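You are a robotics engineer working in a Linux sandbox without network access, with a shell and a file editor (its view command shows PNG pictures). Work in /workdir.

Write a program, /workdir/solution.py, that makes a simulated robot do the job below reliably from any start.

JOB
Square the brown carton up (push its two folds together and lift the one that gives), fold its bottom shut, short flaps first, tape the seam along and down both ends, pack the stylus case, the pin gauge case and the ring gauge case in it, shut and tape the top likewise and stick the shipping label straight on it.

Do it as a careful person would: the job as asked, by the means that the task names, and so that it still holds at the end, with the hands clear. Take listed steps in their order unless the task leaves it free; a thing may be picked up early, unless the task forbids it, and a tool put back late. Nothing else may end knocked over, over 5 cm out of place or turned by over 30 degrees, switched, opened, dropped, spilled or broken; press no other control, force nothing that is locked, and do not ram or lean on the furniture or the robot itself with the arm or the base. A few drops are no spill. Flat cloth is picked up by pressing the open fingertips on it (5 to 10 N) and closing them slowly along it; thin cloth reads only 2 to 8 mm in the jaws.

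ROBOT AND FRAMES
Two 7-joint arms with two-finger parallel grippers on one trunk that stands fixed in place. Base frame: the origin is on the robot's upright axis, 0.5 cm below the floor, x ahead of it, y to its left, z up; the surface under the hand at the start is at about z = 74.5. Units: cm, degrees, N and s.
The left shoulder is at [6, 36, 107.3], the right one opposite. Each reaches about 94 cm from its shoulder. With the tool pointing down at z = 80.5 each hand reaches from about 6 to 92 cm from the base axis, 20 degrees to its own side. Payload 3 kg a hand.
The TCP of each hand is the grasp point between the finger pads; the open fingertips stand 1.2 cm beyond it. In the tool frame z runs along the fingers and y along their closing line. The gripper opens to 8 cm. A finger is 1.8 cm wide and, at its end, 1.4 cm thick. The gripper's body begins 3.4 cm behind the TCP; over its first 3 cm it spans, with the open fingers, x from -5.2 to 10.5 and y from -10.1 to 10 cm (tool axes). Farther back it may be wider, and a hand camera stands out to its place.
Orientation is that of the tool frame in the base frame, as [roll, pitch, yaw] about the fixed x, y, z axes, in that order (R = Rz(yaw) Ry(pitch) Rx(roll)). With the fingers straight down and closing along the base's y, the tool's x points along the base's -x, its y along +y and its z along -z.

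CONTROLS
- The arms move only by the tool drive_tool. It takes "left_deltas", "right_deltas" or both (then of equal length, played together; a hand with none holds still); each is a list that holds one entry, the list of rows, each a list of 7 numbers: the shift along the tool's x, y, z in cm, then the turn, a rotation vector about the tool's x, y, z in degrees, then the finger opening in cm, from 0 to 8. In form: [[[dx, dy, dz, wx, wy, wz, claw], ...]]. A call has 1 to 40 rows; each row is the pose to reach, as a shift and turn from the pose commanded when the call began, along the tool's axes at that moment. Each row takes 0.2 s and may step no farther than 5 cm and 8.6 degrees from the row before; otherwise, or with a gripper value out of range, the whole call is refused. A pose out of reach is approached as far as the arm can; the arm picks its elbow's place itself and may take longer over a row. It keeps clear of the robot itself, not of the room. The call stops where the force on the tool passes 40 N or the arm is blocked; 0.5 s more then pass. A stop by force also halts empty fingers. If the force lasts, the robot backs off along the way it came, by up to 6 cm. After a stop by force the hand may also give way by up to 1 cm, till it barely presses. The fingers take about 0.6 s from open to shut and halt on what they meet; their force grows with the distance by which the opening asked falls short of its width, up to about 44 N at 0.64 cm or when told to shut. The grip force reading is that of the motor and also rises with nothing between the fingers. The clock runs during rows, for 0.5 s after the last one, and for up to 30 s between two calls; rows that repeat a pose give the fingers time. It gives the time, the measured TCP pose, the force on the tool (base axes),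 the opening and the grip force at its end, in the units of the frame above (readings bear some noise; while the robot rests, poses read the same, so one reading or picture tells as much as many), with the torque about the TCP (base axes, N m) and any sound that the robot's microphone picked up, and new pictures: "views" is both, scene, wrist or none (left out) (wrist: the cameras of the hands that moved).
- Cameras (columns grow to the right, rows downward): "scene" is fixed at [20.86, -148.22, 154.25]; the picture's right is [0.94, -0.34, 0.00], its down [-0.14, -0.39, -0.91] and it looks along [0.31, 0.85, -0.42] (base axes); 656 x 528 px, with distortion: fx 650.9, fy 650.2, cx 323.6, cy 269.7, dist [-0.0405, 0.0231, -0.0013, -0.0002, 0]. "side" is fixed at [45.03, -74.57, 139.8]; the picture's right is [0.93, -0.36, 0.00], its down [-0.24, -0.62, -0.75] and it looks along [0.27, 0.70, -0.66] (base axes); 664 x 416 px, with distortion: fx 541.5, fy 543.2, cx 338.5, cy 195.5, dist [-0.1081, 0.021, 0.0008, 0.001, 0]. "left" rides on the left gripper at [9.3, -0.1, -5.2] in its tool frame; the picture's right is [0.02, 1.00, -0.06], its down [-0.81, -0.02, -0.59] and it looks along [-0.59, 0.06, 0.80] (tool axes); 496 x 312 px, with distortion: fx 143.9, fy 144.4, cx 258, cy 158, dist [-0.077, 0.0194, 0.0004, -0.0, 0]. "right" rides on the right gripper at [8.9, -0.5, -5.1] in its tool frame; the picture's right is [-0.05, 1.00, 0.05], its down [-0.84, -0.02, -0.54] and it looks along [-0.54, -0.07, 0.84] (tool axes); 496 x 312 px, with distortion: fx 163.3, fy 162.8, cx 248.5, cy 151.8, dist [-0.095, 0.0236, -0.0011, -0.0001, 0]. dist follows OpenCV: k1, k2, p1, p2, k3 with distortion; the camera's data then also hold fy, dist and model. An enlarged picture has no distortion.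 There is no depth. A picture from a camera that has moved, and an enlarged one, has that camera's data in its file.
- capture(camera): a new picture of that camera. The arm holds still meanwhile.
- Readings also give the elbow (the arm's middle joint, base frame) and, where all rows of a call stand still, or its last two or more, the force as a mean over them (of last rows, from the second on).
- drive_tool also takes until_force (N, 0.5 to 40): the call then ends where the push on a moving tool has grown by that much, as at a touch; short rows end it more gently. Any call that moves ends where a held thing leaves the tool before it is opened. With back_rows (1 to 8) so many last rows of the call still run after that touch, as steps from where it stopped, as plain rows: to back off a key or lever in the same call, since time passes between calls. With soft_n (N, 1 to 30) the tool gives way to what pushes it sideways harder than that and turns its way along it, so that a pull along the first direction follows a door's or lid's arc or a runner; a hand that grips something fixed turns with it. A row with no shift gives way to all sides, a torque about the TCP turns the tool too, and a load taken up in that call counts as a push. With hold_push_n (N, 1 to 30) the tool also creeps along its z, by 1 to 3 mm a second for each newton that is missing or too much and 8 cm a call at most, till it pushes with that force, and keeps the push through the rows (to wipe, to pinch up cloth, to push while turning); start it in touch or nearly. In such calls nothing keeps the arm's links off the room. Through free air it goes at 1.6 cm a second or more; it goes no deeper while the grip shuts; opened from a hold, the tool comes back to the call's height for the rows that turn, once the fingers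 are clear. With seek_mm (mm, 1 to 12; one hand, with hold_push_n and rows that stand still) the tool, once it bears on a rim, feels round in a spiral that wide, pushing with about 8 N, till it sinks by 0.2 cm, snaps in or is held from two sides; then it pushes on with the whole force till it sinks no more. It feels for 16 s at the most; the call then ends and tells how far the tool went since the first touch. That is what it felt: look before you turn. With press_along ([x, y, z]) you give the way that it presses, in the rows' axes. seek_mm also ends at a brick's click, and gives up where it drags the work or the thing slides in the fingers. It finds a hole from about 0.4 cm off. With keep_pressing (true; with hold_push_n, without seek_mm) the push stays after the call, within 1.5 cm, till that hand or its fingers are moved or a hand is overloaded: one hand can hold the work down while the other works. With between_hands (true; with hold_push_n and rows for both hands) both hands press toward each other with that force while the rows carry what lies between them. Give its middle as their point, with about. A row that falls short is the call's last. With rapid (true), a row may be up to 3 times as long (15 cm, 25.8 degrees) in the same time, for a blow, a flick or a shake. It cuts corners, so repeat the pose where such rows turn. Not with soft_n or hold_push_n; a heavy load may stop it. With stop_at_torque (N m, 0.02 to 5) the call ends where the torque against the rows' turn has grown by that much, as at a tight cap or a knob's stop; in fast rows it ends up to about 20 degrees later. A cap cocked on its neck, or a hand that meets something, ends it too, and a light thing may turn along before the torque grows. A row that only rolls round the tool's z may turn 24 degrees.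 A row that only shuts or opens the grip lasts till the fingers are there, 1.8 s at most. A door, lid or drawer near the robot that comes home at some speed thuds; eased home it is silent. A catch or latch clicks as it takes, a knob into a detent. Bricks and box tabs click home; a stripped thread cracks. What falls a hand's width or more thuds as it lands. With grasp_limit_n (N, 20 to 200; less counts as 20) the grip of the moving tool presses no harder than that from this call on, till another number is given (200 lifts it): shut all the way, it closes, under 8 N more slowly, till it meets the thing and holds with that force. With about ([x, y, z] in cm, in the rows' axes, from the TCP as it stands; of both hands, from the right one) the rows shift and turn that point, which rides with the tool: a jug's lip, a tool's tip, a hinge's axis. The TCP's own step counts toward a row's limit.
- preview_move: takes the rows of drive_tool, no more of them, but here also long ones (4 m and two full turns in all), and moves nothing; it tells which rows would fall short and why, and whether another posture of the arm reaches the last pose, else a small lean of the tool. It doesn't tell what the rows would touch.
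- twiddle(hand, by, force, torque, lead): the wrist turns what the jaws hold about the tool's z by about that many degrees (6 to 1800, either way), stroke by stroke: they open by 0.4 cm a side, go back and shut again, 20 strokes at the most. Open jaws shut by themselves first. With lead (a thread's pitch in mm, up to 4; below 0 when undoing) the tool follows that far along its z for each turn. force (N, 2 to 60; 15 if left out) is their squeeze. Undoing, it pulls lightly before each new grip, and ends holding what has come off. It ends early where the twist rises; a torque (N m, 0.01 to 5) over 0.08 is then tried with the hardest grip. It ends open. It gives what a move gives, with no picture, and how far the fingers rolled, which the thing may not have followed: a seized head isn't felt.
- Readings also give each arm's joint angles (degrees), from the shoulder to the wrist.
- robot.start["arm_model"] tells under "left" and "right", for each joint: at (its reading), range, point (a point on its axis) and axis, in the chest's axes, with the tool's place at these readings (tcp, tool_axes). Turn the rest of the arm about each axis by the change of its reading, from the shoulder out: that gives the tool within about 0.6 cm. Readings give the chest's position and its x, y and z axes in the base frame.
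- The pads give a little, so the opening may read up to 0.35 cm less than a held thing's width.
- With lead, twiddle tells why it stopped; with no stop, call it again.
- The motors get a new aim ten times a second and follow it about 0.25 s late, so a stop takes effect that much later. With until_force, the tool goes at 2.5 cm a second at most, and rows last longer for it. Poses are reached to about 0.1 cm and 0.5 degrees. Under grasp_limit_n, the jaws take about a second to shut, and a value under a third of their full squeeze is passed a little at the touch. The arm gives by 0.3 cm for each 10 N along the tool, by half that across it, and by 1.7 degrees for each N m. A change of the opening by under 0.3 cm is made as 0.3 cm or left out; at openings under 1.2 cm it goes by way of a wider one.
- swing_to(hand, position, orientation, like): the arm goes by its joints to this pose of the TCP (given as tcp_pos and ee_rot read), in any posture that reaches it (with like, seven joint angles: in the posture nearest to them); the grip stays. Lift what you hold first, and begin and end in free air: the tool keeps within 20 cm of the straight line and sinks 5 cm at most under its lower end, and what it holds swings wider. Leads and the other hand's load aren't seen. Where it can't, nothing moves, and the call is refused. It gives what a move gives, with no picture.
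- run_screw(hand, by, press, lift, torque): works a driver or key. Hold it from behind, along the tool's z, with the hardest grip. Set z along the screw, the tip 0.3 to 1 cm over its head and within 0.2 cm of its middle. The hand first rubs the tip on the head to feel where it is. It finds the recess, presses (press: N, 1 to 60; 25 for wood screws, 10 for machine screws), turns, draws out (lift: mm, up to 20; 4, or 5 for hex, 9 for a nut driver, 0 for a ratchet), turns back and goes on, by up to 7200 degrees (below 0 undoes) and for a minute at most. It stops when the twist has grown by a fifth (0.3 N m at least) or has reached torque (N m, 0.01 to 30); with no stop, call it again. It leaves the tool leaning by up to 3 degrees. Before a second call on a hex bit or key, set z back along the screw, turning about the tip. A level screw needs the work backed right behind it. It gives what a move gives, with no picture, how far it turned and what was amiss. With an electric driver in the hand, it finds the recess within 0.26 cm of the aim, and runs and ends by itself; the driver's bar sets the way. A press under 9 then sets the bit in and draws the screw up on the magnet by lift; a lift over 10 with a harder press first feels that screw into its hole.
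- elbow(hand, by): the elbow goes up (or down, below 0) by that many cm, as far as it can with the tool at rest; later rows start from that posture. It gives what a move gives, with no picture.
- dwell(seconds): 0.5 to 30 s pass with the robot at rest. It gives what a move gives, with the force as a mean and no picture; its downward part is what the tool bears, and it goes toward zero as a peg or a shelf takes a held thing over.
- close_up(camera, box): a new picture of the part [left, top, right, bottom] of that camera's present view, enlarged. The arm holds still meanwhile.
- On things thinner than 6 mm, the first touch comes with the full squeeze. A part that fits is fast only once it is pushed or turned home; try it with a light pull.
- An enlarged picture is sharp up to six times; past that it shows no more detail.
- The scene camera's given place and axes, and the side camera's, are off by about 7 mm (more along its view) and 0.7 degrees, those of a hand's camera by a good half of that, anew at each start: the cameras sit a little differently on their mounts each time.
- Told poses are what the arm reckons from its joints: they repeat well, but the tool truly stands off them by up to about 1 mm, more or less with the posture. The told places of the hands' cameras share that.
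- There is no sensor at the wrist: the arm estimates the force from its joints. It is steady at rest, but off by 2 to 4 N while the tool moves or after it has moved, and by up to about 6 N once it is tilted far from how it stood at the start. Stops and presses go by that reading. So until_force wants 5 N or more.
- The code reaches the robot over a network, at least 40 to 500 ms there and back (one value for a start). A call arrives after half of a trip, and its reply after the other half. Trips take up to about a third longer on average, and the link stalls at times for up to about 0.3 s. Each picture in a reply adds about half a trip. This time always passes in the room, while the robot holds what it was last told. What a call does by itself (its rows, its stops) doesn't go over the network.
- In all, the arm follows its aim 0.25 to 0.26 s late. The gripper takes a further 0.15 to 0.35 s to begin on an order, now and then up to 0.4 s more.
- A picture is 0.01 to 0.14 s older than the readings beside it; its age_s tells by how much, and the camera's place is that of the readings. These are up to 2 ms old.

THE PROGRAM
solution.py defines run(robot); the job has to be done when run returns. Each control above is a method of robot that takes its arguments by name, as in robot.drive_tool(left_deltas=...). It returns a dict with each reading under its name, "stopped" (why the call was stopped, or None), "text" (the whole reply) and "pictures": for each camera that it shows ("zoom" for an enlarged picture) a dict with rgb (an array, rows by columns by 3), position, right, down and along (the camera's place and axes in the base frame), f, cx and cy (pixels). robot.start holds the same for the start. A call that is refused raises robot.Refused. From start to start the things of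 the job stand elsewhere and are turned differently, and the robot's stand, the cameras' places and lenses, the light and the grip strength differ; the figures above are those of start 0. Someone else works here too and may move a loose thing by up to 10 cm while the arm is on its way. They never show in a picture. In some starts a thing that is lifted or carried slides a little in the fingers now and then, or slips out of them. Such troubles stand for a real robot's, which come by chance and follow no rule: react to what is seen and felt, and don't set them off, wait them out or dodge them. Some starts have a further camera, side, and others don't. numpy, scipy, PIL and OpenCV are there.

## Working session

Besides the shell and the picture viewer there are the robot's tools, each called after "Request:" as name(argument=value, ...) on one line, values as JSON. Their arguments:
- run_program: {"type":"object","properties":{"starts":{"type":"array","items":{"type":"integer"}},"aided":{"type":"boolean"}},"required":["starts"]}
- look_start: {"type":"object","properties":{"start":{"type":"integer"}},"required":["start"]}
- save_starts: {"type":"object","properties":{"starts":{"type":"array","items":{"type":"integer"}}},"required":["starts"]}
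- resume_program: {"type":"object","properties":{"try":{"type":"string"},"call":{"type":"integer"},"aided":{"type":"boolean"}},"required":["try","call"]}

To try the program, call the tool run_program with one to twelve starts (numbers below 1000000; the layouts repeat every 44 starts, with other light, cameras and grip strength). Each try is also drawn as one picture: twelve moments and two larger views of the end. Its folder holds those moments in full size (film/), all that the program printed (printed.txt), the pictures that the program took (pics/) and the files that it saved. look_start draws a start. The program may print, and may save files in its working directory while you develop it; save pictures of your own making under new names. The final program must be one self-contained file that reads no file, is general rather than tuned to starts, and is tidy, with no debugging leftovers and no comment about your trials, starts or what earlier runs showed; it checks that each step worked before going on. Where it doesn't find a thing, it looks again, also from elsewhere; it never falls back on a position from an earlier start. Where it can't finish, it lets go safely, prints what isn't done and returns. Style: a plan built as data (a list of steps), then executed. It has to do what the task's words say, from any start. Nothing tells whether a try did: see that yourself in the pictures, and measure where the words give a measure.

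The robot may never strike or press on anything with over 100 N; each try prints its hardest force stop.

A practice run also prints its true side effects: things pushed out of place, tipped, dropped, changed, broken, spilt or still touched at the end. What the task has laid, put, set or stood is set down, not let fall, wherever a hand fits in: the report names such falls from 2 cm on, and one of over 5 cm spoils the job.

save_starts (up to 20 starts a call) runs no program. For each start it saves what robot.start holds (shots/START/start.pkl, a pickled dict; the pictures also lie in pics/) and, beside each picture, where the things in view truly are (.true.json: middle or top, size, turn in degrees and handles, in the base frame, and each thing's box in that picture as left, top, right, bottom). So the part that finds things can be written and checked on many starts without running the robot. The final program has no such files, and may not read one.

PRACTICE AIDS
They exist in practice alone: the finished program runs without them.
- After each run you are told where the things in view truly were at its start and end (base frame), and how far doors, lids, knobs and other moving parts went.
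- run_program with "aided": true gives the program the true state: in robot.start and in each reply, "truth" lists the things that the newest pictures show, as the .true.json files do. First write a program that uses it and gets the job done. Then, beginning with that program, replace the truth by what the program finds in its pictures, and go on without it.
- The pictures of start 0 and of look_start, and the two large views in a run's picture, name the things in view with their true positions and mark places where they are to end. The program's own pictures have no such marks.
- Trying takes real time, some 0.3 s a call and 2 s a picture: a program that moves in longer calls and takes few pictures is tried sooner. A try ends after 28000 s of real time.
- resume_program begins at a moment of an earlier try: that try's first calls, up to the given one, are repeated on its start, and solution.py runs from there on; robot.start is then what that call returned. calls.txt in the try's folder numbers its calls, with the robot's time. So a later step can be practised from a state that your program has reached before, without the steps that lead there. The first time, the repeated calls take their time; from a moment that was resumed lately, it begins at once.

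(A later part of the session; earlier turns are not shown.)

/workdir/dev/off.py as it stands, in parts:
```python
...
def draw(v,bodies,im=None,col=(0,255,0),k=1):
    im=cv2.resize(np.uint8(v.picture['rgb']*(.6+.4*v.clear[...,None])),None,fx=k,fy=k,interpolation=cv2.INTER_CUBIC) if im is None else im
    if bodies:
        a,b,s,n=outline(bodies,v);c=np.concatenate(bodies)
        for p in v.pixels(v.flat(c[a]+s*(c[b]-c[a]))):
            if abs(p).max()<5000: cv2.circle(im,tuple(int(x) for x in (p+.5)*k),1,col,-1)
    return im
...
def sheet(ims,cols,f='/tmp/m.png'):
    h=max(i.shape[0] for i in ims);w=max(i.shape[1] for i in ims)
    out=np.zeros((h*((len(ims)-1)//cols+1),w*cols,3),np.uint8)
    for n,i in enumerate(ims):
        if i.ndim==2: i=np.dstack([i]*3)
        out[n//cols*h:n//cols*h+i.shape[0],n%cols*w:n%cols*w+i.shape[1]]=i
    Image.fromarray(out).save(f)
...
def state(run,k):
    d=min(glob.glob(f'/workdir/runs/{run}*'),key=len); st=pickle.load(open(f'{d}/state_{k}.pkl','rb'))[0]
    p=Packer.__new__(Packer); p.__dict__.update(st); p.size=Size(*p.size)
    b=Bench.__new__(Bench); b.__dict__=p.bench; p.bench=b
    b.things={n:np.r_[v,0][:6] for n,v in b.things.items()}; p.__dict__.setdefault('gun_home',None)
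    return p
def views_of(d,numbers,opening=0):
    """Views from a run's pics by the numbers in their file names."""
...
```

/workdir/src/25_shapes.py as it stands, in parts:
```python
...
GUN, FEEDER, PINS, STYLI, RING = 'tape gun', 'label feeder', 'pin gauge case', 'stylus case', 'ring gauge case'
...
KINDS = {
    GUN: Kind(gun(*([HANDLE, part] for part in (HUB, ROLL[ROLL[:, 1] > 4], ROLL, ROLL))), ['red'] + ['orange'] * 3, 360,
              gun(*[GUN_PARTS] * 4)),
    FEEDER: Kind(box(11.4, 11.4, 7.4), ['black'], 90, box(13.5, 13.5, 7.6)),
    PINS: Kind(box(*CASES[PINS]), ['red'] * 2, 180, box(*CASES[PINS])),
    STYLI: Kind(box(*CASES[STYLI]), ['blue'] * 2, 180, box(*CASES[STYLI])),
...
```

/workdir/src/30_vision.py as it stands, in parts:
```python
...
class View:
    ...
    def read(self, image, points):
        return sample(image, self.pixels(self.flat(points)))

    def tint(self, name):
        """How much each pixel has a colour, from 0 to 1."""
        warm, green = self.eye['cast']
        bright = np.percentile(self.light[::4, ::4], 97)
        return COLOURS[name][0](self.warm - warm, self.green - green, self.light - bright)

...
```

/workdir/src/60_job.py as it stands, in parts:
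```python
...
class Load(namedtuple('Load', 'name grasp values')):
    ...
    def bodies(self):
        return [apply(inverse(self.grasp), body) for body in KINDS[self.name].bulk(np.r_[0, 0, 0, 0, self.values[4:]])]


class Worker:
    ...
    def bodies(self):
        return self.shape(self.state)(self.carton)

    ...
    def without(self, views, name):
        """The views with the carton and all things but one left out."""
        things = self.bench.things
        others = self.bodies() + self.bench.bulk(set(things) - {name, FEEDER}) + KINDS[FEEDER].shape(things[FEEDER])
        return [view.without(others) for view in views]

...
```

```bash
cd /workdir && ls runs | tail -12; cat sq.sh; for s in 17 20; do echo "#### $s"; head -60 runs/120_start$s/log.txt | ./sq.sh 170; done
```

```text
118_start9
119_start3
120_start13
120_start14
120_start15
120_start16
120_start17
120_start18
120_start19
120_start20
120_start22
120_start24
#!/bin/bash
# squeeze log lines
sed -E 's/ el=\[[^]]*\]//g; s/ t=[0-9.]*//; s/ [lr]w=[0-9]*//g; s/ +/ /g; s/\(the readings.*//; s/; the commanded.*//' | cut -c1-${1:-200}
#### 17
== 0 measure the flat carton (call 0)
#1 l:[ 38 20 119] e=0.06 F=[ 1 -1 -0] g=0.0 r:[ 38 -28 119] e=0.05 F=[ 1 0 -0] g=0.0 
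#4 l:[ 38 20 119] e=0.04 F=[ 0 1 -0] g=0.0 r:[ 38 -28.1 118.9] e=0.09 F=[ 2 -0 -2] g=0.0 
#7 r:[ 69.2 -23.2 78.7] e=0.08 F=[ 1 1 -0] g=8.0 l:[ 51.2 8.7 113.6] e=0.08 F=[-2 1 -1] g=0.0 
#8 r:[ 69.3 -23.3 76.4] e=3.80 F=[ 2 -0 2] g=8.0 TOUCH
#9 r:[ 69.3 -23.3 76.4] e=0.29 F=[3 0 6] g=8.0 
#10 r:[ 69.2 -23.3 80 ] e=0.18 F=[ 2 1 -2] g=8.0 
#11 r:[ 61.4 -28.5 91.4] e=0.08 F=[ 1 1 -1] g=8.0 l:[ 51.2 4.7 113.9] e=0.05 F=[-1 1 -0] g=0.0 
#13 r:[ 67.3 -23.6 86.2] e=0.11 F=[2 0 0] g=8.0 l:[ 51.2 8.3 113.9] e=0.06 F=[-3 -1 -1] g=0.0 
#15 r:[ 55.9 -25.9 101.8] e=0.09 F=[ 1 1 -0] g=8.0 l:[ 51.2 6.1 113.9] e=0.06 F=[-1 -0 1] g=0.0 
#17 l:[ 55.5 -15 91.4] e=0.11 F=[-1 0 -0] g=8.0 r:[ 51.1 -51.3 113.9] e=0.13 F=[1 2 0] g=0.0 
#19 l:[ 57.6 -12.5 86.2] e=0.07 F=[-2 -1 -0] g=8.0 
#21 l:[ 56.4 -11.3 101.8] e=0.09 F=[-1 -0 -1] g=8.0 
 carton 0.99 70.12 -22.68 -76.19 73.90 34.73 24.52 15.11 
== 1 survey the bench (call 22)
#23 l:[ 38 20 119] e=0.06 F=[-0 0 -0] g=0.0 r:[ 37.9 -27.9 119 ] e=0.16 F=[ 2 -1 0] g=0.0 
#26 l:[ 38 20 118.9] e=0.10 F=[-1 -0 -2] g=0.0 r:[ 37.9 -28 118.9] e=0.10 F=[ 2 1 -1] g=0.0 
 tape gun 0.55 71.28 -60.22 32.23 73.90 1.01 0.00 
 tape gun 0.90 71.65 -60.58 31.05 73.90 1.02 0.00 
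 tape gun found 1.45 71.65 -60.58 31.05 73.90 1.02 0.00 
 label feeder 0.45 90.82 16.87 17.71 73.90 1.02 0.00 
 label feeder 0.74 91.04 17.03 17.69 73.90 1.02 0.00 
 label feeder 0.27 44.07 -99.29 12.98 73.90 1.02 0.00 
 label feeder 0.49 44.55 -99.04 9.36 73.90 1.01 0.00 
 label feeder 0.21 23.56 16.49 9.29 73.90 1.03 0.00 
 label feeder 0.00 23.56 16.49 9.29 73.90 1.03 0.00 
 label feeder found 1.19 91.04 17.03 17.69 73.90 1.02 0.00 
 pin gauge case 0.48 61.60 -2.19 156.06 73.90 0.93 0.00 
 pin gauge case 0.99 61.94 -1.59 165.19 73.90 0.93 0.00 
 pin gauge case found 1.47 61.94 -1.59 165.19 73.90 0.93 0.00 
 stylus case 0.38 72.84 -92.46 -1.74 73.90 1.01 0.00 
 stylus case 0.39 73.07 -92.17 -2.27 73.90 1.00 0.00 
 stylus case 0.34 69.65 -95.35 73.49 73.90 0.96 0.00 
 stylus case 0.43 69.87 -95.53 76.09 73.90 0.96 0.00 
 stylus case 0.31 81.86 -96.77 119.47 73.90 1.03 0.00 
 stylus case 0.28 81.96 -96.97 116.23 73.90 1.04 0.00 
 stylus case 0.25 83.37 66.79 89.54 73.90 1.01 0.00 
 stylus case 0.47 83.66 67.31 88.88 73.90 1.01 0.00 
 stylus case 0.18 76.73 -49.73 73.31 73.90 1.00 0.00 
 stylus case 0.22 77.93 -49.97 74.43 73.90 0.99 0.00 
 stylus case found 0.77 69.87 -95.53 76.09 73.90 0.96 0.00 
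 ring gauge case 0.63 61.43 11.11 6.47 73.90 0.93 0.00 
 ring gauge case 0.99 61.55 11.26 6.99 73.90 0.94 0.00 
 ring gauge case found 1.63 61.55 11.26 6.99 73.90 0.94 0.00 
== 2 clear room for the work (call 50)
#51 l:[60.4 11.1 85.4] e=0.09 F=[-1 1 1] g=8.0 r:[ 52.1 -50.7 113.8] e=0.10 F=[1 0 0] g=0.0 
 ring gauge case 0.83 61.52 11.34 7.28 73.90 0.93 0.00 
 ring gauge case 1.00 61.63 11.40 7.35 73.90 0.93 0.00 
 ring gauge case found 1.83 61.63 11.40 7.35 73.90 0.93 0.00 
#54 l:[60.5 11.2 80.4] e=0.07 F=[-0 -1 -1] g=8.0 
#55 l:[60.5 11.2 76.4] e=0.07 F=[-2 1 2] g=8.0 
#56 l:[60.5 11.2 76.4] e=0.07 F=[-2 0 2] g=5.0 
#57 l:[60.5 11.2 76.4] e=0.07 F=[-2 1 2] g=5.0 
#58 l:[60.5 11.2 82.4] e=0.12 F=[-1 1 -1] g=5.0 
#59 l:[50.9 39.8 79.3] e=0.13 F=[-1 0 -0] g=5.0 
#60 l:[51 39.8 76.3] e=0.14 F=[-1 0 1] g=5.0 TOUCH
#61 l:[51 39.8 76.3] e=0.00 F=[-2 0 2] g=8.0 
#62 l:[50.9 39.8 82.4] e=0.08 F=[-1 -1 0] g=8.0 
#63 l:[60.3 -1.1 85.1] e=0.06 F=[-2 0 0] g=8.0 
 pin gauge case 0.74 61.84 -1.50 165.87 73.90 0.92 0.00 
#### 20
== 0 measure the flat carton (call 0)
#1 l:[ 38 20 118.9] e=0.10 F=[ 1 -0 -1] g=0.0 r:[ 38 -28 119] e=0.05 F=[ 1 -0 0] g=0.0 
#4 l:[ 38 20 119] e=0.06 F=[-0 -1 0] g=0.0 r:[ 38 -28 118.9] e=0.08 F=[ 0 -2 -2] g=0.0 
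#7 r:[ 65 -13.3 80.3] e=0.06 F=[ 1 -1 1] g=8.0 l:[ 47 18.6 115.2] e=0.06 F=[-1 -0 1] g=0.0 
#8 r:[ 65 -13.4 76.7] e=2.42 F=[ 2 -3 1] g=8.0 TOUCH
#9 r:[ 65 -13.4 76.7] e=0.30 F=[-0 -4 7] g=8.0 
#10 r:[ 65 -13.3 80.4] e=0.03 F=[ 3 -2 3] g=8.0 
#11 r:[ 58.2 -19.8 93.1] e=0.07 F=[ 1 -0 0] g=8.0 l:[ 47 14.6 114.2] e=0.07 F=[-1 -0 -0] g=0.0 
#13 r:[ 63.2 -14 87.9] e=0.03 F=[ 0 -2 4] g=8.0 l:[ 47 17.9 114.1] e=0.08 F=[-1 -2 -0] g=0.0 
#15 r:[ 52.3 -18.1 103.5] e=0.10 F=[ 1 -1 3] g=8.0 l:[ 47 14.6 114.2] e=0.04 F=[-2 1 0] g=0.0 
#17 l:[ 56 -10.6 93.1] e=0.05 F=[-0 -0 1] g=8.0 r:[ 46.9 -42.6 114.3] e=0.10 F=[ 0 -2 -0] g=0.0 
#19 l:[60.4 -9.6 87.9] e=0.06 F=[-0 -1 -0] g=8.0 r:[ 47 -41.6 114.2] e=0.08 F=[-0 -2 1] g=0.0 
#21 l:[ 54.6 -4.6 103.4] e=0.10 F=[ 0 -2 -1] g=8.0 
 carton 0.96 66.14 -12.61 -82.28 74.21 34.91 25.85 15.41 
== 1 survey the bench (call 22)
#23 l:[ 38 20 119] e=0.07 F=[ 0 -1 0] g=0.0 r:[ 38 -27.9 119 ] e=0.10 F=[ 1 -2 -0] g=0.0 
#26 l:[ 38 20 118.9] e=0.11 F=[-0 -1 -1] g=0.0 r:[ 38 -28 119] e=0.06 F=[ 1 -3 0] g=0.0 
 tape gun 0.50 67.94 -41.82 346.20 74.21 1.05 0.00 
 tape gun 0.92 67.83 -41.84 344.96 74.21 1.00 0.00 
 tape gun found 1.42 67.83 -41.84 344.96 74.21 1.00 0.00 
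 label feeder 0.45 71.00 30.91 27.25 74.21 1.01 0.00 
 label feeder 0.76 71.17 31.07 27.35 74.21 0.99 0.00 
 label feeder 0.39 52.52 -86.70 -5.43 74.21 0.99 0.00 
 label feeder 0.53 52.85 -86.03 -6.63 74.21 1.01 0.00 
 label feeder 0.29 24.77 -105.18 3.99 74.21 1.00 0.00 
 label feeder 0.18 25.02 -105.14 3.37 74.21 1.00 0.00 
 label feeder 0.20 19.45 17.25 2.30 74.21 1.01 0.00 
 label feeder 0.00 19.45 17.25 2.30 74.21 1.01 0.00 
 label feeder found 1.20 71.17 31.07 27.35 74.21 0.99 0.00 
 pin gauge case 0.65 47.63 11.79 53.80 74.21 0.97 0.00 
 pin gauge case 0.99 47.76 11.89 54.03 74.21 1.01 0.00 
 pin gauge case found 1.64 47.76 11.89 54.03 74.21 1.01 0.00 
 stylus case 0.34 53.41 -82.65 167.41 74.21 0.98 0.00 
 stylus case 0.46 53.42 -82.30 165.36 74.21 0.96 0.00 
 stylus case 0.22 75.77 11.48 75.40 74.21 1.00 0.00 
 stylus case 0.22 75.83 11.64 73.13 74.21 1.00 0.00 
 stylus case 0.21 62.87 -97.68 75.13 74.21 1.01 0.00 
 stylus case 0.27 63.21 -98.07 76.14 74.21 1.01 0.00 
 stylus case 0.12 82.47 75.16 91.03 74.21 1.04 0.00 
 stylus case 0.47 82.74 75.40 89.05 74.21 1.07 0.00 
 stylus case found 0.80 53.42 -82.30 165.36 74.21 0.96 0.00 
 ring gauge case 0.59 53.54 25.42 10.03 74.21 1.00 0.00 
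 ring gauge case 0.98 53.67 25.44 10.03 74.21 1.02 0.00 
 ring gauge case found 1.57 53.67 25.44 10.03 74.21 1.02 0.00 
== 2 clear room for the work (call 50)
#51 l:[48.9 13.4 85.7] e=0.07 F=[-0 -0 1] g=8.0 r:[ 48.1 -40.6 114.2] e=0.06 F=[ 1 -1 1] g=0.0 
 pin gauge case 0.84 47.86 11.87 53.05 74.21 1.00 0.00 
 pin gauge case 1.00 47.82 11.78 53.29 74.21 1.01 0.00 
 pin gauge case found 1.84 47.82 11.78 53.29 74.21 1.01 0.00 
#54 l:[49 13.2 80.7] e=0.09 F=[-1 0 2] g=7.6 
#55 l:[48.9 13.2 76.7] e=0.12 F=[-1 -0 1] g=7.6 
#56 l:[48.9 13.2 76.7] e=0.11 F=[-1 -0 1] g=4.6 
#57 l:[48.9 13.2 76.7] e=0.11 F=[-2 -0 2] g=4.6 
#58 l:[48.9 13.3 82.7] e=0.11 F=[ 0 -0 -2] g=4.6 
#59 l:[48.6 41.1 79.7] e=0.17 F=[-1 0 -1] g=4.6 
#60 l:[48.6 41 76.7] e=0.14 F=[-2 0 2] g=4.6 TOUCH
#61 l:[48.6 41 76.7] e=0.01 F=[-1 1 0] g=7.6 
#62 l:[48.6 41 82.7] e=0.04 F=[ 1 0 -1] g=7.6 
== 3 square the carton up (call 62)
#63 l:[ 48.2 15.3 114.1] e=0.20 F=[-1 1 0] g=0.0 
```

```bash
cd /workdir && cat src/30_vision.py src/40_find.py; cat dev/surv.py
```

```text
# ---------------------------------------------------------------- vision

# For each colour: how much a pixel has it, and what grows toward it at an edge (warmth, green, light).
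COLOURS = {
    'card': (lambda warm, green, light: ramp(warm, .3, .5) * ramp(green, -.25, -.15), (1, 0, 0)),
    'orange': (lambda warm, green, light: ramp(warm - green, .45, .8), (1, -1, 0)),
    'brown': (lambda warm, green, light: ramp(warm - 2 * green, .25, .5) * ramp(green, -.3, -.2), (1, -2.5, -.8)),
    'red': (lambda warm, green, light: ramp(green, -.1, -.22), (0, -2.5, 0)),
    'blue': (lambda warm, green, light: ramp(warm, -.2, -.4) * ramp(green, .25, .15), (-1.2, 0, -.6)),
    'black': (lambda warm, green, light: ramp(light, -.8, -1.2) * ramp(abs(warm + .1), .6, .4), (0, 0, -.8)),
    'white': (lambda warm, green, light: ramp(light, -.9, -.5) * ramp(warm, .4, .25), (-1, 0, .8)),
    'bench': (lambda warm, green, light: ramp(abs(warm + .05), .25, .17) * ramp(abs(green), .1, .05)
              * ramp(light, -1.3, -1), None),
}
GAMMA = 2.2  # edges are blurred evenly only in linear light


def strongest(matches):
    return max(matches, key=lambda match: match[0])


def sample(image, pixels, outside=0.):
    flat = pixels.reshape(-1, 2).T
    values = ndimage.map_coordinates(image, flat[::-1], order=1, cval=outside)
    return values.reshape(pixels.shape[:-1])


class View:
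    """A picture of a hand's camera. The eye holds that camera's colour cast and the error of its mount."""

    def __init__(self, picture, tool, opening, eye):
        self.picture, self.tool, self.eye = picture, tool, eye
        self.mount(eye['mount'])
        logs = np.log(cv2.GaussianBlur(np.float32(picture['rgb']), (0, 0), .8) + 6)
        red, green, blue = np.moveaxis(logs, 2, 0)
        self.warm, self.green, self.light = red - blue, green - (red + blue) / 2, logs.mean(2)
        self.planes = np.moveaxis(np.float32(picture['rgb']), 2, 0) ** GAMMA
        self.clear = np.ones_like(red)
        self.clear = self.without(apply(tool, part) for part in hand_parts(opening)).clear

    def mount(self, error):
        turn = self.tool[:3, :3]
        told = np.column_stack([self.picture[k] for k in ('right', 'down', 'along')])
        self.place = self.picture['position'] + turn @ error[:3]
        self.axes = cv2.Rodrigues(turn @ np.radians(error[3:]))[0] @ told

    def without(self, bodies):
        """This view with what some convex bodies cover left out."""
        view = copy(self)
        for body in bodies:
            view.clear = view.clear * (1 - self.cover(body))
        return view

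    def cover(self, body):
        """The pixels that a convex body covers."""
        corners = np.float32(np.clip(self.flat(body), -20, 20))
        hull = cv2.convexHull(corners)[:, 0]
        rim = np.concatenate(np.linspace(hull, np.roll(hull, -1, 0), 12, axis=1))
        return cv2.fillPoly(np.zeros_like(self.clear), [np.int32(self.pixels(rim).round())], 1)

    def flat(self, points):
        seen = (points - self.place) @ self.axes
        return seen[..., :2] / np.maximum(seen[..., 2:], .3)

    def pixels(self, flat):
        p = self.picture
        if p.get('dist') is not None:
            k1, k2, p1, p2 = p['dist'][:4]
            near = np.clip(flat, -3, 3)
            r2 = np.minimum((near ** 2).sum(-1, keepdims=True), 6)
            flat = flat * (1 + r2 * (k1 + r2 * k2) + 2 * (near @ [p2, p1])[..., None]) + r2 * [p2, p1]
        return flat * [p['f'], p.get('fy', p['f'])] + [p['cx'], p['cy']]

    def read(self, image, points):
        return sample(image, self.pixels(self.flat(points)))

    def tint(self, name):
        """How much each pixel has a colour, from 0 to 1."""
        warm, green = self.eye['cast']
        bright = np.percentile(self.light[::4, ::4], 97)
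        return COLOURS[name][0](self.warm - warm, self.green - green, self.light - bright)

    def contrast(self, name):
        return np.dstack([self.warm, self.green, self.light]) @ np.float32(COLOURS[name][1])

    def balance(self, points):
        """Take the commonest pale colour at these points of the bench for grey."""
        seen = points[self.read(self.clear, points) > .9]
        hues = np.column_stack([self.read(self.warm, seen), self.read(self.green, seen)])
        cast = np.median(hues[(abs(hues) < [.55, .2]).all(1)], 0)
        for _ in range(4):
            cast = np.median(hues[(abs(hues - cast) < [.18, .07]).all(1)], 0)
        self.eye['cast'] = cast


def slope(image):
    return np.dstack([ndimage.gaussian_filter(image, .8, order=order) for order in ((0, 1), (1, 0))])


def search(shape, start, colour, views, radius, yaws, cell=.5):
    """Slide and turn a shape (x, y, yaw, ...) to where it covers its colour best. Gives (score, values)."""
    points = np.concatenate(shape(start))
    middle = np.array([start[0], start[1], points[:, 2].mean()])
    turned = [np.r_[start[:2], start[2] + yaw, start[3:]] for yaw in yaws]
    steps, scores = int(radius / cell), 0
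    for view in views:
        def shadow(body):
            rays = body - view.place
            far = (middle[2] - view.place[2]) / np.minimum(rays[:, 2:], -4)
            return (view.place + rays * far - middle)[:, 1::-1] / cell
        shadows = [[shadow(body) for body in shape(values)] for values in turned]
        half = int(min(max(abs(s).max() for bodies in shadows for s in bodies), 50 / cell)) + 6
        span = np.arange(-half - steps, half + steps + 1) * cell
        ground = middle + span[:, None, None] * X + span[:, None] * Y
        pixels = view.pixels(view.flat(ground))
        edges = slope(sample(view.contrast(colour), pixels))
        edges /= np.hypot(np.linalg.norm(edges, axis=2, keepdims=True), .07)
        seen = np.dstack([sample(view.tint(colour), pixels) - .5, edges])
        seen = np.float32(seen * ndimage.minimum_filter(sample(view.clear, pixels), 7)[..., None])
        maps = []
        for bodies in shadows:
            inside = np.zeros((2 * half + 1,) * 2, np.float32)
            for body in bodies:
                cv2.fillConvexPoly(inside, cv2.convexHull(np.int32((body + half) * 16)), 1, shift=4)
            around = cv2.dilate(inside, np.ones((7, 7))) - inside
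            rim = slope(inside)
            pattern = np.dstack([inside / inside.sum() - around / around.sum(), rim / np.linalg.norm(rim, axis=2).sum()])
            maps.append(cv2.matchTemplate(seen, pattern, cv2.TM_CCORR) / 2)
        scores = scores + np.array(maps) / len(views)
    best, i, j = np.unravel_index(scores.argmax(), scores.shape)
    turned[best][:2] += (i - steps) * cell, (j - steps) * cell
    return scores.max(), turned[best]


def outline(bodies, view):
    """Points of the bodies' outline in a view, as (corner, next corner, share), and their outward normals."""
    corners = np.concatenate(bodies)
    flat = view.flat(corners)
    first = np.cumsum([0] + [len(body) for body in bodies])
    hulls, marks = [], []
    for k, (low, high) in enumerate(zip(first, first[1:])):
        a = low + cv2.convexHull(np.float32(flat[low:high]), returnPoints=False).ravel()
        b = np.roll(a, -1)
        along = flat[b] - flat[a]
        length = np.linalg.norm(along, axis=1) + 1e-9
        hulls.append((a, b, length, along[:, ::-1] * [1, -1] / length[:, None]))
    pitch = min(np.ptp(flat, axis=0).max(), 2) / 40
    for k, (a, b, length, normal) in enumerate(hulls):
        ends = np.cumsum(length)
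        at = np.arange(pitch / 2, ends[-1], pitch)
        edge = np.searchsorted(ends, at)
        marks.append((np.full(len(at), k), a[edge], b[edge], 1 - (ends[edge] - at) / length[edge], normal[edge]))
    owner, a, b, share, normal = map(np.concatenate, zip(*marks))
    share = share[:, None]
    beside = view.flat(corners[a] + share * (corners[b] - corners[a])) + normal * pitch * .7
    keep = np.ones(len(a), bool)
    for k, (starts, _, _, normals) in enumerate(hulls):
        for probe in (beside, beside - normal * pitch * .65):
            keep &= (owner == k) | ((probe @ normals.T) > (flat[starts] * normals).sum(1)).any(1)
    return a[keep], b[keep], share[keep], normal[keep]


def trace(bodies, view, contrast, span):
    """Look for edges within span of the bodies' outline.

    Gives a function that tells how far other corners leave the outline off those edges, and the number of
    points that were in sight."""
    a, b, share, normal = outline(bodies, view)
    corners = np.concatenate(bodies)
    points = corners[a] + share * (corners[b] - corners[a])
    depth = np.maximum((points - view.place) @ view.axes[:, 2], 1)
    step = np.maximum(span / 10 / depth, .4 / view.picture['f'])[:, None]
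    start = view.flat(points)
    pixels = view.pixels(start[:, None] + (step * np.arange(-15, 16))[..., None] * normal[:, None])
    drop = ndimage.gaussian_filter1d(-sample(contrast, pixels), 1.8, order=1)[:, 4:-4] * 4.5
    crest = (drop[:, 1:-1] >= drop[:, :-2]) & (drop[:, 1:-1] > drop[:, 2:])
    worth = crest * np.tanh(drop[:, 1:-1] / .4) * (1 - .4 * np.linspace(-1, 1, 21) ** 2)
    best = 1 + worth.argmax(1)
    change = sum(ndimage.gaussian_filter1d(sample(plane, pixels), 1.5, order=1) ** 2 for plane in view.planes)
    offset, reach = best - 11., np.maximum(1.5 / view.picture['f'] / step, 2)
    for _ in range(4):
        weight = change * np.exp(-((np.arange(-15, 16) - offset[:, None]) / reach) ** 2 / 2) + 1e-9
        offset = weight @ np.arange(-15, 16) / weight.sum(1)
    sighted = sample(view.clear, pixels).min(1) > .9
    ok = sighted & (worth.max(1) > .25)
    edge = start + normal * step * offset[:, None]
    a, b, share, normal, depth, edge = (v[ok] for v in (a, b, share, normal, depth, edge))

    def misses(moved):
        return ((view.flat(moved[a] + share * (moved[b] - moved[a])) - edge) * normal).sum(1) * depth
    return misses, sighted.sum()


def fit(shape, start, slack, colour, views, spans=(1.6, 1, .6, .4)):
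    """Fit a shape's outline to its colour's edges. Slack tells how far each value may be off.

    Gives (the share of the outline that meets an edge, values)."""
    start, slack = np.array(start, float), np.array(slack, float)
    values, free = start.copy(), np.flatnonzero(slack)
    contrasts = [view.contrast(colour) for view in views]
    for span in spans:
        bodies = shape(values)
        traces = [trace(bodies, view, contrast, span) for view, contrast in zip(views, contrasts)]

        def misses(at):
            corners = np.concatenate(shape(at))
            return np.concatenate([miss(corners) for miss, _ in traces])
        miss = misses(values)
        slopes = np.column_stack([(misses(values + .01 * np.eye(len(values))[k]) - miss) / .01 for k in free])
        change = np.zeros(len(free))
        for scale in (span, span / 2, span / 4, span / 4):
            weight = 6 / (1 + ((miss + slopes @ change) / scale) ** 2) ** 2
            change = -np.linalg.solve(slopes.T * weight @ slopes + np.diag(slack[free] ** -2),
                                      slopes.T @ (weight * miss) + (values - start)[free] / slack[free] ** 2)
        values[free] += change
    return (abs(misses(values)) < .3).sum() / max(sum(count for _, count in traces), 40), values


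# ---------------------------------------------------------------- finding things

AREA = np.stack(np.meshgrid(np.arange(10., 115), np.arange(-100., 80), [0.], indexing='ij'), -1)[:, :, 0]


def overhead(views, colour, z):
    """How much each cm of the area has a colour at a height, in the views that show it."""
    weights = [view.read(view.clear, AREA + z * Z) for view in views]
    tints = [view.read(view.tint(colour), AREA + z * Z) for view in views]
    return np.min([np.where(w > .5, t, 1) for t, w in zip(tints, weights)], 0) * (np.max(weights, 0) > .5)


def find_flat_carton(views, known=None):
    """The values of the flat carton, with its sizes unless they are known."""
    values = np.array([0, 0, 0, 74.5, 33.5, 24.5, 14.3]) if known is None else known.copy()
    card = ndimage.uniform_filter(overhead(views, 'card', values[3]), 17)
    values[:2] = AREA[np.unravel_index(card.argmax(), card.shape)][:2]
    _, values = search(flat_carton, values, 'card', views, 9, range(-90, 90, 6), cell=1)
    slack = [3, 3, 10] + ([1.5, 3, 3, 0] if known is None else [0] * 4)
    support, values = fit(flat_carton, values, slack, 'card', views, (3.5, 2.5, 1.6, 1, .6))
    if card.max() < .7 or support < .2:
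        raise Failed('the flat carton is not to be seen')
    return values


def read_slots(views, values):
    """The dark slots between the flaps tell the carton's width, and which fold is which."""
    x, y, yaw, z, length, breadth, _ = values
    along = np.arange(-6, 6, .05)
    across = np.r_[np.linspace(1, 5.5, 20) - breadth / 2, breadth / 2 - np.linspace(1, 5.5, 20)]
    points = apply(level(x, y, z + 1.27, yaw), block(along, across, (0,))).reshape(len(along), -1, 3)
    light = sum(view.read(view.light, points).mean(1) for view in views)
    rise = ndimage.gaussian_filter1d(light, 2, order=1)
    dip = np.roll(rise, 7) - np.roll(rise, -7)
    slot = along[np.where(abs(abs(along) - 2.7) < 2, dip, 0).argmin()]
    return np.array([x, y, wrap(yaw + 180 * (slot > 0)), z, length, breadth, length / 2 - abs(slot)])


def calibrate(views, values):
    """Fit the flat carton and the mounts of both cameras to the same pictures."""
    eyes = list({id(view.eye): view.eye for view in views}.values())

    def shape(all_values):
        for eye, error in zip(eyes, all_values[7:].reshape(-1, 6)):
            eye['mount'] = error.copy()
        for view in views:
            view.mount(view.eye['mount'])
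        return flat_carton(all_values[:7])
    start = np.r_[values, np.zeros(6 * len(eyes))]
    slack = [9, 9, 20, 0, 9, 9, 0] + [.8] * 6 * len(eyes)
    support, fitted = fit(shape, start, slack, 'card', views, (2, 1.4, 1, .6, .5, .4))
    shape(fitted)
    return support, fitted[:7]


def clearest(views, place):
    """Of each camera's views the one that shows most of a place's surroundings."""
    around = place + block(range(-8, 9, 2), range(-8, 9, 2), (0, 4))
    ranked = sorted(views, key=lambda view: view.read(view.clear, around).sum())
    return list({id(view.eye): view for view in ranked}.values())


def find_near(kind, values, views, radius):
    """The best match of a thing round a place, as (score, values)."""
    views, colour = clearest(views, values[[0, 1, 3]]), kind.colours[int(values[5])]
    score, values = search(kind.shape, values, colour, views, radius, range(0, symmetry_of(kind, values), 6))
    support, values = fit(kind.shape, values, [2, 2, 15, 0, .05], colour, views, (1.2, .7, .5))
    return (score + support) / 2, values


def find_fallen(kind, values, views, radius):
    """The best match round a place for each face that a thing may rest on."""
    return [find_near(kind, np.r_[values[:5], face], views, radius) for face in range(len(kind.colours))]


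def find_anywhere(kind, views, z, fallen=False):
    """The matches of a thing on the bare bench as (score, values)."""
    seen = np.max([view.read(view.clear, AREA + z * Z) for view in views], 0)
    bare = ndimage.gaussian_filter(overhead(views, 'bench', z), 8) / (ndimage.gaussian_filter(seen, 8) + .05)
    blobs = sum(ndimage.gaussian_filter(overhead([view], kind.colours[0], z + 2), 2) for view in views) * ramp(bare, 0, .4)
    peaks = blobs * (blobs == ndimage.maximum_filter(blobs, 9))
    size = max(np.abs(np.concatenate(kind.shape(upright_at(0, 0, 0, 0)))).max(), 4)
    matches = []
    for k in np.argsort(-peaks, None)[:6]:
        near = kind, upright_at(*AREA.reshape(-1, 3)[k], z), views, size
        matches += [(score * ramp(bare.flat[k], -.1, .45), values)
                    for score, values in (find_fallen(*near) if fallen else [find_near(*near)])]
    return matches


def find_edge(views, carton):
    """The bench's front edge as (normal toward the bench, offset)."""
    ground = AREA + carton[3] * Z
    seen = [ndimage.minimum_filter(view.read(view.clear, ground), 7) > .9 for view in views]
    slopes = [slope(view.read(image, ground)) * sighted[..., None]
              for view, sighted in zip(views, seen) for image in (view.light, view.warm, view.green)]
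    best = -np.inf, X, 0
    for yaw in np.arange(-30, 30.1, .5):
        normal = heading(yaw)
        lines = np.int32(np.maximum(ground @ normal, 0) + .5).ravel()
        votes = sum(abs(np.bincount(lines, np.tanh(s @ normal[1::-1] / .08).ravel())) for s in slopes)
        votes = (votes - ndimage.median_filter(votes, 15))[20:int(np.clip(carton[:2] @ normal[:2] - 10, 21, 45))]
        if votes.max() > best[0]:
            best = votes.max(), normal, 20 + votes.argmax()
    return best[1:]


def find_leaflet(views, z):
    """The leaflet stands where its brown drawings agree in two views. Gives its frame and half its width."""
    sheet = block((0,), np.arange(-75, 50, .5), np.arange(1, 25, .5)).reshape(250, 48, 3)
    drawings = []
    for view in views:
        image = cv2.GaussianBlur(view.warm - view.light / 2, (0, 0), 1.2)
        image = image - cv2.morphologyEx(image, cv2.MORPH_OPEN, np.ones((35, 35)))
        drawings.append(ramp(image, .15, .5) * ramp(view.warm - view.eye['cast'][0], .15, .3))

    def stand(yaw, distance):
        return pose(distance * heading(yaw) + z * Z, rot(Z, yaw) @ rot(Y, 22))

    def seen(plane, points):
        pixels = [view.pixels(view.flat(apply(stand(*plane), points))) for view in views]
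        return [(sample(image, at), sample(view.clear, at)) for view, image, at in zip(views, drawings, pixels)]

    def agreement(plane):
        (left, left_clear), (right, right_clear) = seen(plane, sheet[::2, ::2])
        both = left_clear * right_clear
        return (2 * both * left * right).sum() / ((both * (left ** 2 + right ** 2)).sum() + 60)
    plane = max(product(range(-30, 31, 2), range(62, 112)), key=agreement)
    inked = np.max([image * clear for image, clear in seen(plane, sheet)], 0)
    shared = np.min([image * clear for image, clear in seen(plane, sheet)], 0).sum(1)
    runs, count = ndimage.label(ndimage.binary_closing(inked.sum(1) > 2.5, np.ones(16)))
    if not count or agreement(plane) < .25:
        raise Failed('the leaflet is not to be seen')
    sideways = sheet[runs == 1 + np.bincount(runs, shared)[1:].argmax(), 0, 1]
    return stand(*plane) @ pose(sideways.mean() * Y), 21.5 + abs(np.ptp(sideways) - 36) / 2


def find_clutter(views, z):
    """The cm of the area that show more than plain bench or mat in every view of them."""
    ground = AREA + z * Z
    plain = np.zeros(AREA.shape[:2], bool)
    for view in views:
        images = [view.read(image, ground) for image in (view.light, view.warm, 2 * view.green)]
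        marks = sum(abs(image - ndimage.median_filter(image, 9)) for image in images)
        plain |= (marks < .3) & (view.read(view.clear, ground) > .5)
    return ndimage.binary_closing(~plain, np.ones((5, 5)))
import sys,glob,json,pickle,re,numpy as np
for d in sorted(glob.glob(f'/workdir/runs/{sys.argv[1]}*')):
    s=int(re.search(r'start(\d+)',d)[1])%44
    try: st=pickle.load(open(d+'/state_2.pkl','rb'))[0]
    except Exception as e: print(d,'no state'); continue
    T={}
    for f in glob.glob(f'/workdir/shots/{s}/**/*.true.json',recursive=True):
        j=json.load(open(f)); T.update({t['name']:t for t in (j if isinstance(j,list) else j['things'])})
    out=[]
    for n,v in st['bench']['things'].items():
        t=[t for k,t in T.items() if n in k or (n=='label feeder' and 'feeder' in k)]
        if not t: out.append(n[:3]+':?'); continue
        c=np.array(t[0].get('centre',t[0].get('top')))[:2]; e=np.linalg.norm(c-v[:2])
        if n=='tape gun': e=min(e,np.linalg.norm(c-v[:2]-9*np.array([np.cos(np.radians(v[2])),np.sin(np.radians(v[2]))])))
        out.append(f'{n[:3]}:{e:.1f}'+(f'{c}' if e>3 else ''))
    print(d[14:],*out)
```

```bash
cd /workdir && cat src/25_shapes.py; cat dev/off.py; ls runs/120_start17/pics | head -40; ls runs/120_start17 | head -30
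```

```text
# ---------------------------------------------------------------- shapes of the hand and the things

def hand_parts(opening):
    """Convex parts that enclose the fingers and the gripper's body, in the tool frame."""
    inner = opening / 2 - .4
    fingers = [np.r_[block((-1.3, 1.3), (s * inner, s * (inner + 2.2)), (1.7,)),
                     block((-1.6, 1.6), (s * inner, s * (inner + 3.8)), (-3.5,))] for s in (1, -1)]
    return fingers + [block((-3, 2.6), (-10.4, 10.4), (-3.2, -5))]


def hand_points(opening):
    """Points on the fingers, the gripper, its camera and the wrist, in the tool frame."""
    fingers = [block((-.9, .9), (-y, y), (z,)) for y, z in np.linspace((opening / 2 + 1.4, 1.2), (opening / 2 + 2.6, -2.7), 5)]
    return np.concatenate([*fingers, block((-1.9, 1.9), np.linspace(-10.2, 10.2, 21), (-3.5,)),
                           block((-2.4, 2.4), (-10.2, -7, 7, 10.2), (-5, -7, -9)), block((-5.2,), (-2, 2), (-5, -9.5)),
                           block((4, 6), (0,), (-4.7,)), block((8, 10.5), (-1.2, 1.2), (-4, -6.4)),
                           drum(0, 0, 5.5, (-14, -20, -27))[::2]])


def skin(bodies):
    """Points spread through convex bodies."""
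    return np.concatenate([np.linspace(body[:, None], body, 9).reshape(-1, 3) for body in bodies])


def flat_carton(values):
    """The flat carton. Its x runs from the fold that stays to the fold that gives."""
    x, y, yaw, z, length, breadth, width = values
    a, b, wall, rise = length / 2, breadth / 2, (breadth - width) / 2, .035 * width

    def slab(start, end, half, low, high, thickness=.4):
        return np.r_[block((start,), (-half, half), (low, low + thickness)), block((end,), (-half, half), (high, high + thickness))]
    parts = (slab(-a, a, wall, 0, rise, .8),
             slab(.35 - a, a - width - .35, b, 0, 0), slab(a - width + .35, a - .35, b - .45, 0, rise),
             slab(.35 - a, width - a - .35, b - .45, .4, rise + .4), slab(width - a + .35, a - .35, b, rise + .4, rise + .4))
    return [apply(level(x, y, z, yaw), part) for part in parts]


class Size(namedtuple('Size', 'length width height')):
    """The carton's measures between its creases."""

    @property
    def flap(self):
        return self.width / 2 + .2

    @property
    def tube(self):
        return self.height + 2 * self.flap


FLOOR = .75  # the height of the carton's floor on its two layers of flaps


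def open_carton(size, rim, lying=False):
    """The shape of the opened carton, its x along the seam and its upper flaps hinged at the height rim.

    Its values are x, y, yaw, z, the angle of its corners and the bends of the short and the long flaps."""
    def shape(values):
        x, y, yaw, z, corner, short, long = values
        along, across = size.length / 2 * X, size.width / 2 * heading(corner)
        walls, flaps, slab = [], [], block((-1, 1), (-1, 1), (0, 1))
        for side, (out, hinge, bend, drop) in product((1, -1), ((along, across, short, .4), (across, along, long, 0))):
            inward = -side * unit(out - unit(hinge) * (out @ unit(hinge)))
            foot = side * out - .2 * inward
            edges = [hinge - .35 * unit(hinge), .2 * (inward * cos(bend) - Z * sin(bend)),
                     size.flap * (inward * sin(bend) + Z * cos(bend))]
            walls.append(foot + slab @ [hinge, .2 * inward, (rim if short else rim + size.flap - .2) * Z])
            flaps.append(foot + (rim - drop) * Z + slab @ edges)
        parts = [np.concatenate(walls)] + flaps * bool(short)
        frame = level(x, y, z, yaw) @ (tipped(size, corner, 90) if lying else np.eye(4))
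        return [apply(frame, part) for part in parts]
    return shape


def tipped(size, corner, tilt):
    """The standing carton's frame when it is tipped about its seam and just touches the bench."""
    middle = size.tube / 2 * cos(tilt) + (size.width * sin(corner) / 2 + .4) * sin(tilt)
    return pose(middle * Z, rot(X, tilt)) @ pose(-size.tube / 2 * Z)


def upright_at(x, y, yaw, z):
    """The values of a rigid thing: its place, its scale and the number of the face that it rests on."""
    return np.array([x, y, yaw, z, 1., 0])


def rigid(*faces):
    return lambda values: [apply(frame_of(values), part * values[4]) for part in faces[int(values[5])]]


def frame_of(values):
    return level(*values[[0, 1, 3, 2]])


def box(length, width, height):
    slab = block((-.5, .5), (-.5, .5), (0, 1))
    return rigid([slab * [length, width, height]], [slab * [length, height, width]])


# The tape gun lies on its side; its x runs from the middle of the handle to the head.
HANDLE = block((-6, 6.8), (-1.1, 1.1), (1.4, 4.4))
ROLL = drum(12.8, 2.7, 5.5, (.5, 5.3))
HUB = drum(12.8, 2.7, 3.7, (5.4,))
BUTT, ROLLER = np.array([[-4.3, 0, 2.9], [23.4, -3.6, 2.9]])
PLATE = np.r_[drum(*ROLLER[:2], .9, (0, .3)), block((7.2, 14.2), (-2, 4.4), (0, .3))]
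GUN_PARTS = HANDLE, ROLL, PLATE, np.r_[drum(*ROLLER[:2], 1.3, (.5, 5.3)), block((15,), (-2.5, 0), (.5, 5.3))]
UPRIGHT, OVERTURNED, ROLL_UP, ROLL_DOWN = range(4)
GUN_RESTS = [pose(height * Z, rot(Y, -pitch) @ rot(X, roll)) @ pose(-BUTT[2] * Z)
             for roll, pitch, height in ((0, 0, 2.9), (180, 0, 2.8), (90, 7, 1.8), (-90, 22, 3.2))]


def gun(*parts):
    """The gun's shape, of some of its parts for each face that it may rest on."""
    return rigid(*([apply(rest, part) for part in some] for rest, some in zip(GUN_RESTS, parts)))


def gun_grasp(along=5, depth=2.6, droop=8):
    """The right hand's pose on the gun's handle."""
    return pose([along, 0, depth], down(0) @ rot(Y, -droop))


# A thing's shape, its colour for each face that it may rest on, after how many degrees it looks the same again, and
# the room that it takes up.
Kind = namedtuple('Kind', 'shape colours symmetry bulk')
GUN, FEEDER, PINS, STYLI, RING = 'tape gun', 'label feeder', 'pin gauge case', 'stylus case', 'ring gauge case'
CASES = {STYLI: (10.8, 3.2, 2.55), PINS: (8.4, 4.5, 2.95), RING: (5.3, 5.3, 3.15)}
KINDS = {
    GUN: Kind(gun(*([HANDLE, part] for part in (HUB, ROLL[ROLL[:, 1] > 4], ROLL, ROLL))), ['red'] + ['orange'] * 3, 360,
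              gun(*[GUN_PARTS] * 4)),
    FEEDER: Kind(box(11.4, 11.4, 7.4), ['black'], 90, box(13.5, 13.5, 7.6)),
    PINS: Kind(box(*CASES[PINS]), ['red'] * 2, 180, box(*CASES[PINS])),
    STYLI: Kind(box(*CASES[STYLI]), ['blue'] * 2, 180, box(*CASES[STYLI])),
    RING: Kind(box(*CASES[RING]), ['brown'] * 2, 90, box(*CASES[RING])),
}
FEEDER_TOP = 7.55
LABEL = Kind(box(11.4, 7.6, .02), ['white'], 180, None)


def symmetry_of(kind, values):
    return int(max(kind.symmetry, 180 * values[5]))


def change(name, before, after):
    """How far a thing is from lying as it did."""
    x, y, yaw, _, _, face = after - before
    return np.linalg.norm([x, y, wrap(yaw, symmetry_of(KINDS[name], after)) / 6, 4 * bool(face)])


def measures(name, values):
    """The length, width and height of a case as it lies, or those of the gun's handle."""
    return np.ptp(KINDS[name].shape(np.r_[0, 0, 0, 0, values[4:]])[0], axis=0)
import sys,glob,json,pickle,time
sys.path.insert(0,'/workdir/dev')
from PIL import Image
import u
for f in sorted(glob.glob('/workdir/src/*.py')): exec(compile(open(f).read(),f,'exec'))
np.set_printoptions(precision=2,suppress=True,linewidth=200)
def start_view(i,h):
    s=pickle.load(open(f'/workdir/shots/{i}/start.pkl','rb'))
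    T=pose(s[h+'_tcp_pos'],Rotation.from_euler('xyz',s[h+'_ee_rot'],degrees=True).as_matrix())
    v=View(s['pictures'][h],T,8,{'mount':np.zeros(6)})
    v.balance(block(range(40,85),range(-70,20),(74,)))
    return v
def draw(v,bodies,im=None,col=(0,255,0),k=1):
    im=cv2.resize(np.uint8(v.picture['rgb']*(.6+.4*v.clear[...,None])),None,fx=k,fy=k,interpolation=cv2.INTER_CUBIC) if im is None else im
    if bodies:
        a,b,s,n=outline(bodies,v);c=np.concatenate(bodies)
        for p in v.pixels(v.flat(c[a]+s*(c[b]-c[a]))):
            if abs(p).max()<5000: cv2.circle(im,tuple(int(x) for x in (p+.5)*k),1,col,-1)
    return im
def crop(v,im,P,k,size=160):
    p=(v.pixels(v.flat(P))+.5)*k;c=(p.min(0)+p.max(0))/2;r=np.ptp(p,axis=0).max()*.7
    s=size/2/r
    return cv2.warpAffine(im,np.array([[s,0,size/2-s*c[0]],[0,s,size/2-s*c[1]]]),(size,size))
def sheet(ims,cols,f='/tmp/m.png'):
    h=max(i.shape[0] for i in ims);w=max(i.shape[1] for i in ims)
    out=np.zeros((h*((len(ims)-1)//cols+1),w*cols,3),np.uint8)
    for n,i in enumerate(ims):
        if i.ndim==2: i=np.dstack([i]*3)
        out[n//cols*h:n//cols*h+i.shape[0],n%cols*w:n%cols*w+i.shape[1]]=i
    Image.fromarray(out).save(f)
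def rep(f):
    what,state,size,rim,prior,values,vs,truth=pickle.load(open(f,'rb')); views=[]
    for pic,tool,clear,eye in vs:
        v=View(pic,tool,0,eye); v.clear=np.float32(clear); views.append(v)
    return dict(what=what,state=state,size=size and Size(*size),rim=rim,prior=prior,values=values,views=views,truth=truth)
def state(run,k):
    d=min(glob.glob(f'/workdir/runs/{run}*'),key=len); st=pickle.load(open(f'{d}/state_{k}.pkl','rb'))[0]
    p=Packer.__new__(Packer); p.__dict__.update(st); p.size=Size(*p.size)
    b=Bench.__new__(Bench); b.__dict__=p.bench; p.bench=b
    b.things={n:np.r_[v,0][:6] for n,v in b.things.items()}; p.__dict__.setdefault('gun_home',None)
    return p
def views_of(d,numbers,opening=0):
    """Views from a run's pics by the numbers in their file names."""
    st=pickle.load(open(d+'/state_2.pkl','rb')); eyes=st[3]; out=[]
    if d not in MOUNTS:
        MOUNTS[d]={}
        vs=pickle.load(open(sorted(glob.glob(d+'/rep_*_carton.pkl'))[0],'rb'))[6]
        for h,(p,T,_,_) in ((RIGHT,vs[0]),(LEFT,vs[-1])): MOUNTS[d][h]=inverse(pose(p['position'],np.column_stack([p[k] for k in ('right','down','along')])))@T
    for n in numbers:
        f,=glob.glob(f'{d}/pics/{n:03d}_*.png'); p=json.load(open(f[:-3]+'json')); p={k:np.array(v) if isinstance(v,list) else v for k,v in p.items()}
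        p['rgb']=np.array(Image.open(f).convert('RGB')); C=pose(p['position'],np.column_stack([p[k] for k in ('right','down','along')]))
        h=f.split('_')[-1][:-4]; h=h if h in HANDS else RIGHT
        out.append(View(p,C@MOUNTS[d][h],opening,eyes[h]))
    return out
MOUNTS={}
000_left.json
000_left.png
000_right.json
000_right.png
000_scene.json
000_scene.png
000_side.json
000_side.png
002_left.json
002_left.png
003_right.json
003_right.png
005_left.json
005_left.png
006_right.json
006_right.png
014_zoom.json
014_zoom.png
016_zoom.json
016_zoom.png
019_zoom.json
019_zoom.png
021_zoom.json
021_zoom.png
024_zoom.json
024_zoom.png
026_zoom.json
026_zoom.png
029_left.json
029_left.png
030_right.json
030_right.png
032_left.json
032_left.png
033_right.json
033_right.png
034_zoom.json
034_zoom.png
036_zoom.json
036_zoom.png
calls.txt
film
film.png
fit_012_carton.jpg
fit_014_carton.jpg
fit_016_carton.jpg
fit_018_carton.jpg
fit_020_carton.jpg
fit_022_carton.jpg
fit_029_tape.jpg
fit_030_tape.jpg
fit_031_label.jpg
fit_032_label.jpg
fit_033_label.jpg
fit_034_label.jpg
fit_035_label.jpg
fit_036_label.jpg
fit_037_pin.jpg
fit_038_pin.jpg
fit_039_stylus.jpg
fit_040_stylus.jpg
fit_041_stylus.jpg
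fit_042_stylus.jpg
fit_043_stylus.jpg
fit_044_stylus.jpg
fit_045_stylus.jpg
fit_046_stylus.jpg
fit_047_stylus.jpg
fit_048_stylus.jpg
fit_049_ring.jpg
```

```bash
cd /workdir && cat > dev/s1.py <<'E'
exec(open('/workdir/dev/off.py').read())
ims=[]
for s in (17,20):
    d=f'/workdir/runs/120_start{s}'; p=state(f'120_start{s}',2)
    views=views_of(d,[29,30,32,33]); views=[v.without(p.bodies()) for v in views]
    for n in (GUN,FEEDER,PINS):
        k=KINDS[n]; views=[v.without((k.shape if n==FEEDER else k.bulk)(p.bench.things[n])) for v in views]
    ims+=[draw(v,[]) for v in views]
    ims+=[np.uint8(255*v.tint('blue')*(.3+.7*v.clear)) for v in views]
sheet(ims,4)
E
python3 dev/s1.py
```

```text
Traceback (most recent call last):
  File "/workdir/dev/s1.py", line 5, in <module>
    views=views_of(d,[29,30,32,33]); views=[v.without(p.bodies()) for v in views]
  File "<string>", line 50, in views_of
ValueError: not enough values to unpack (expected 1, got 0)
```

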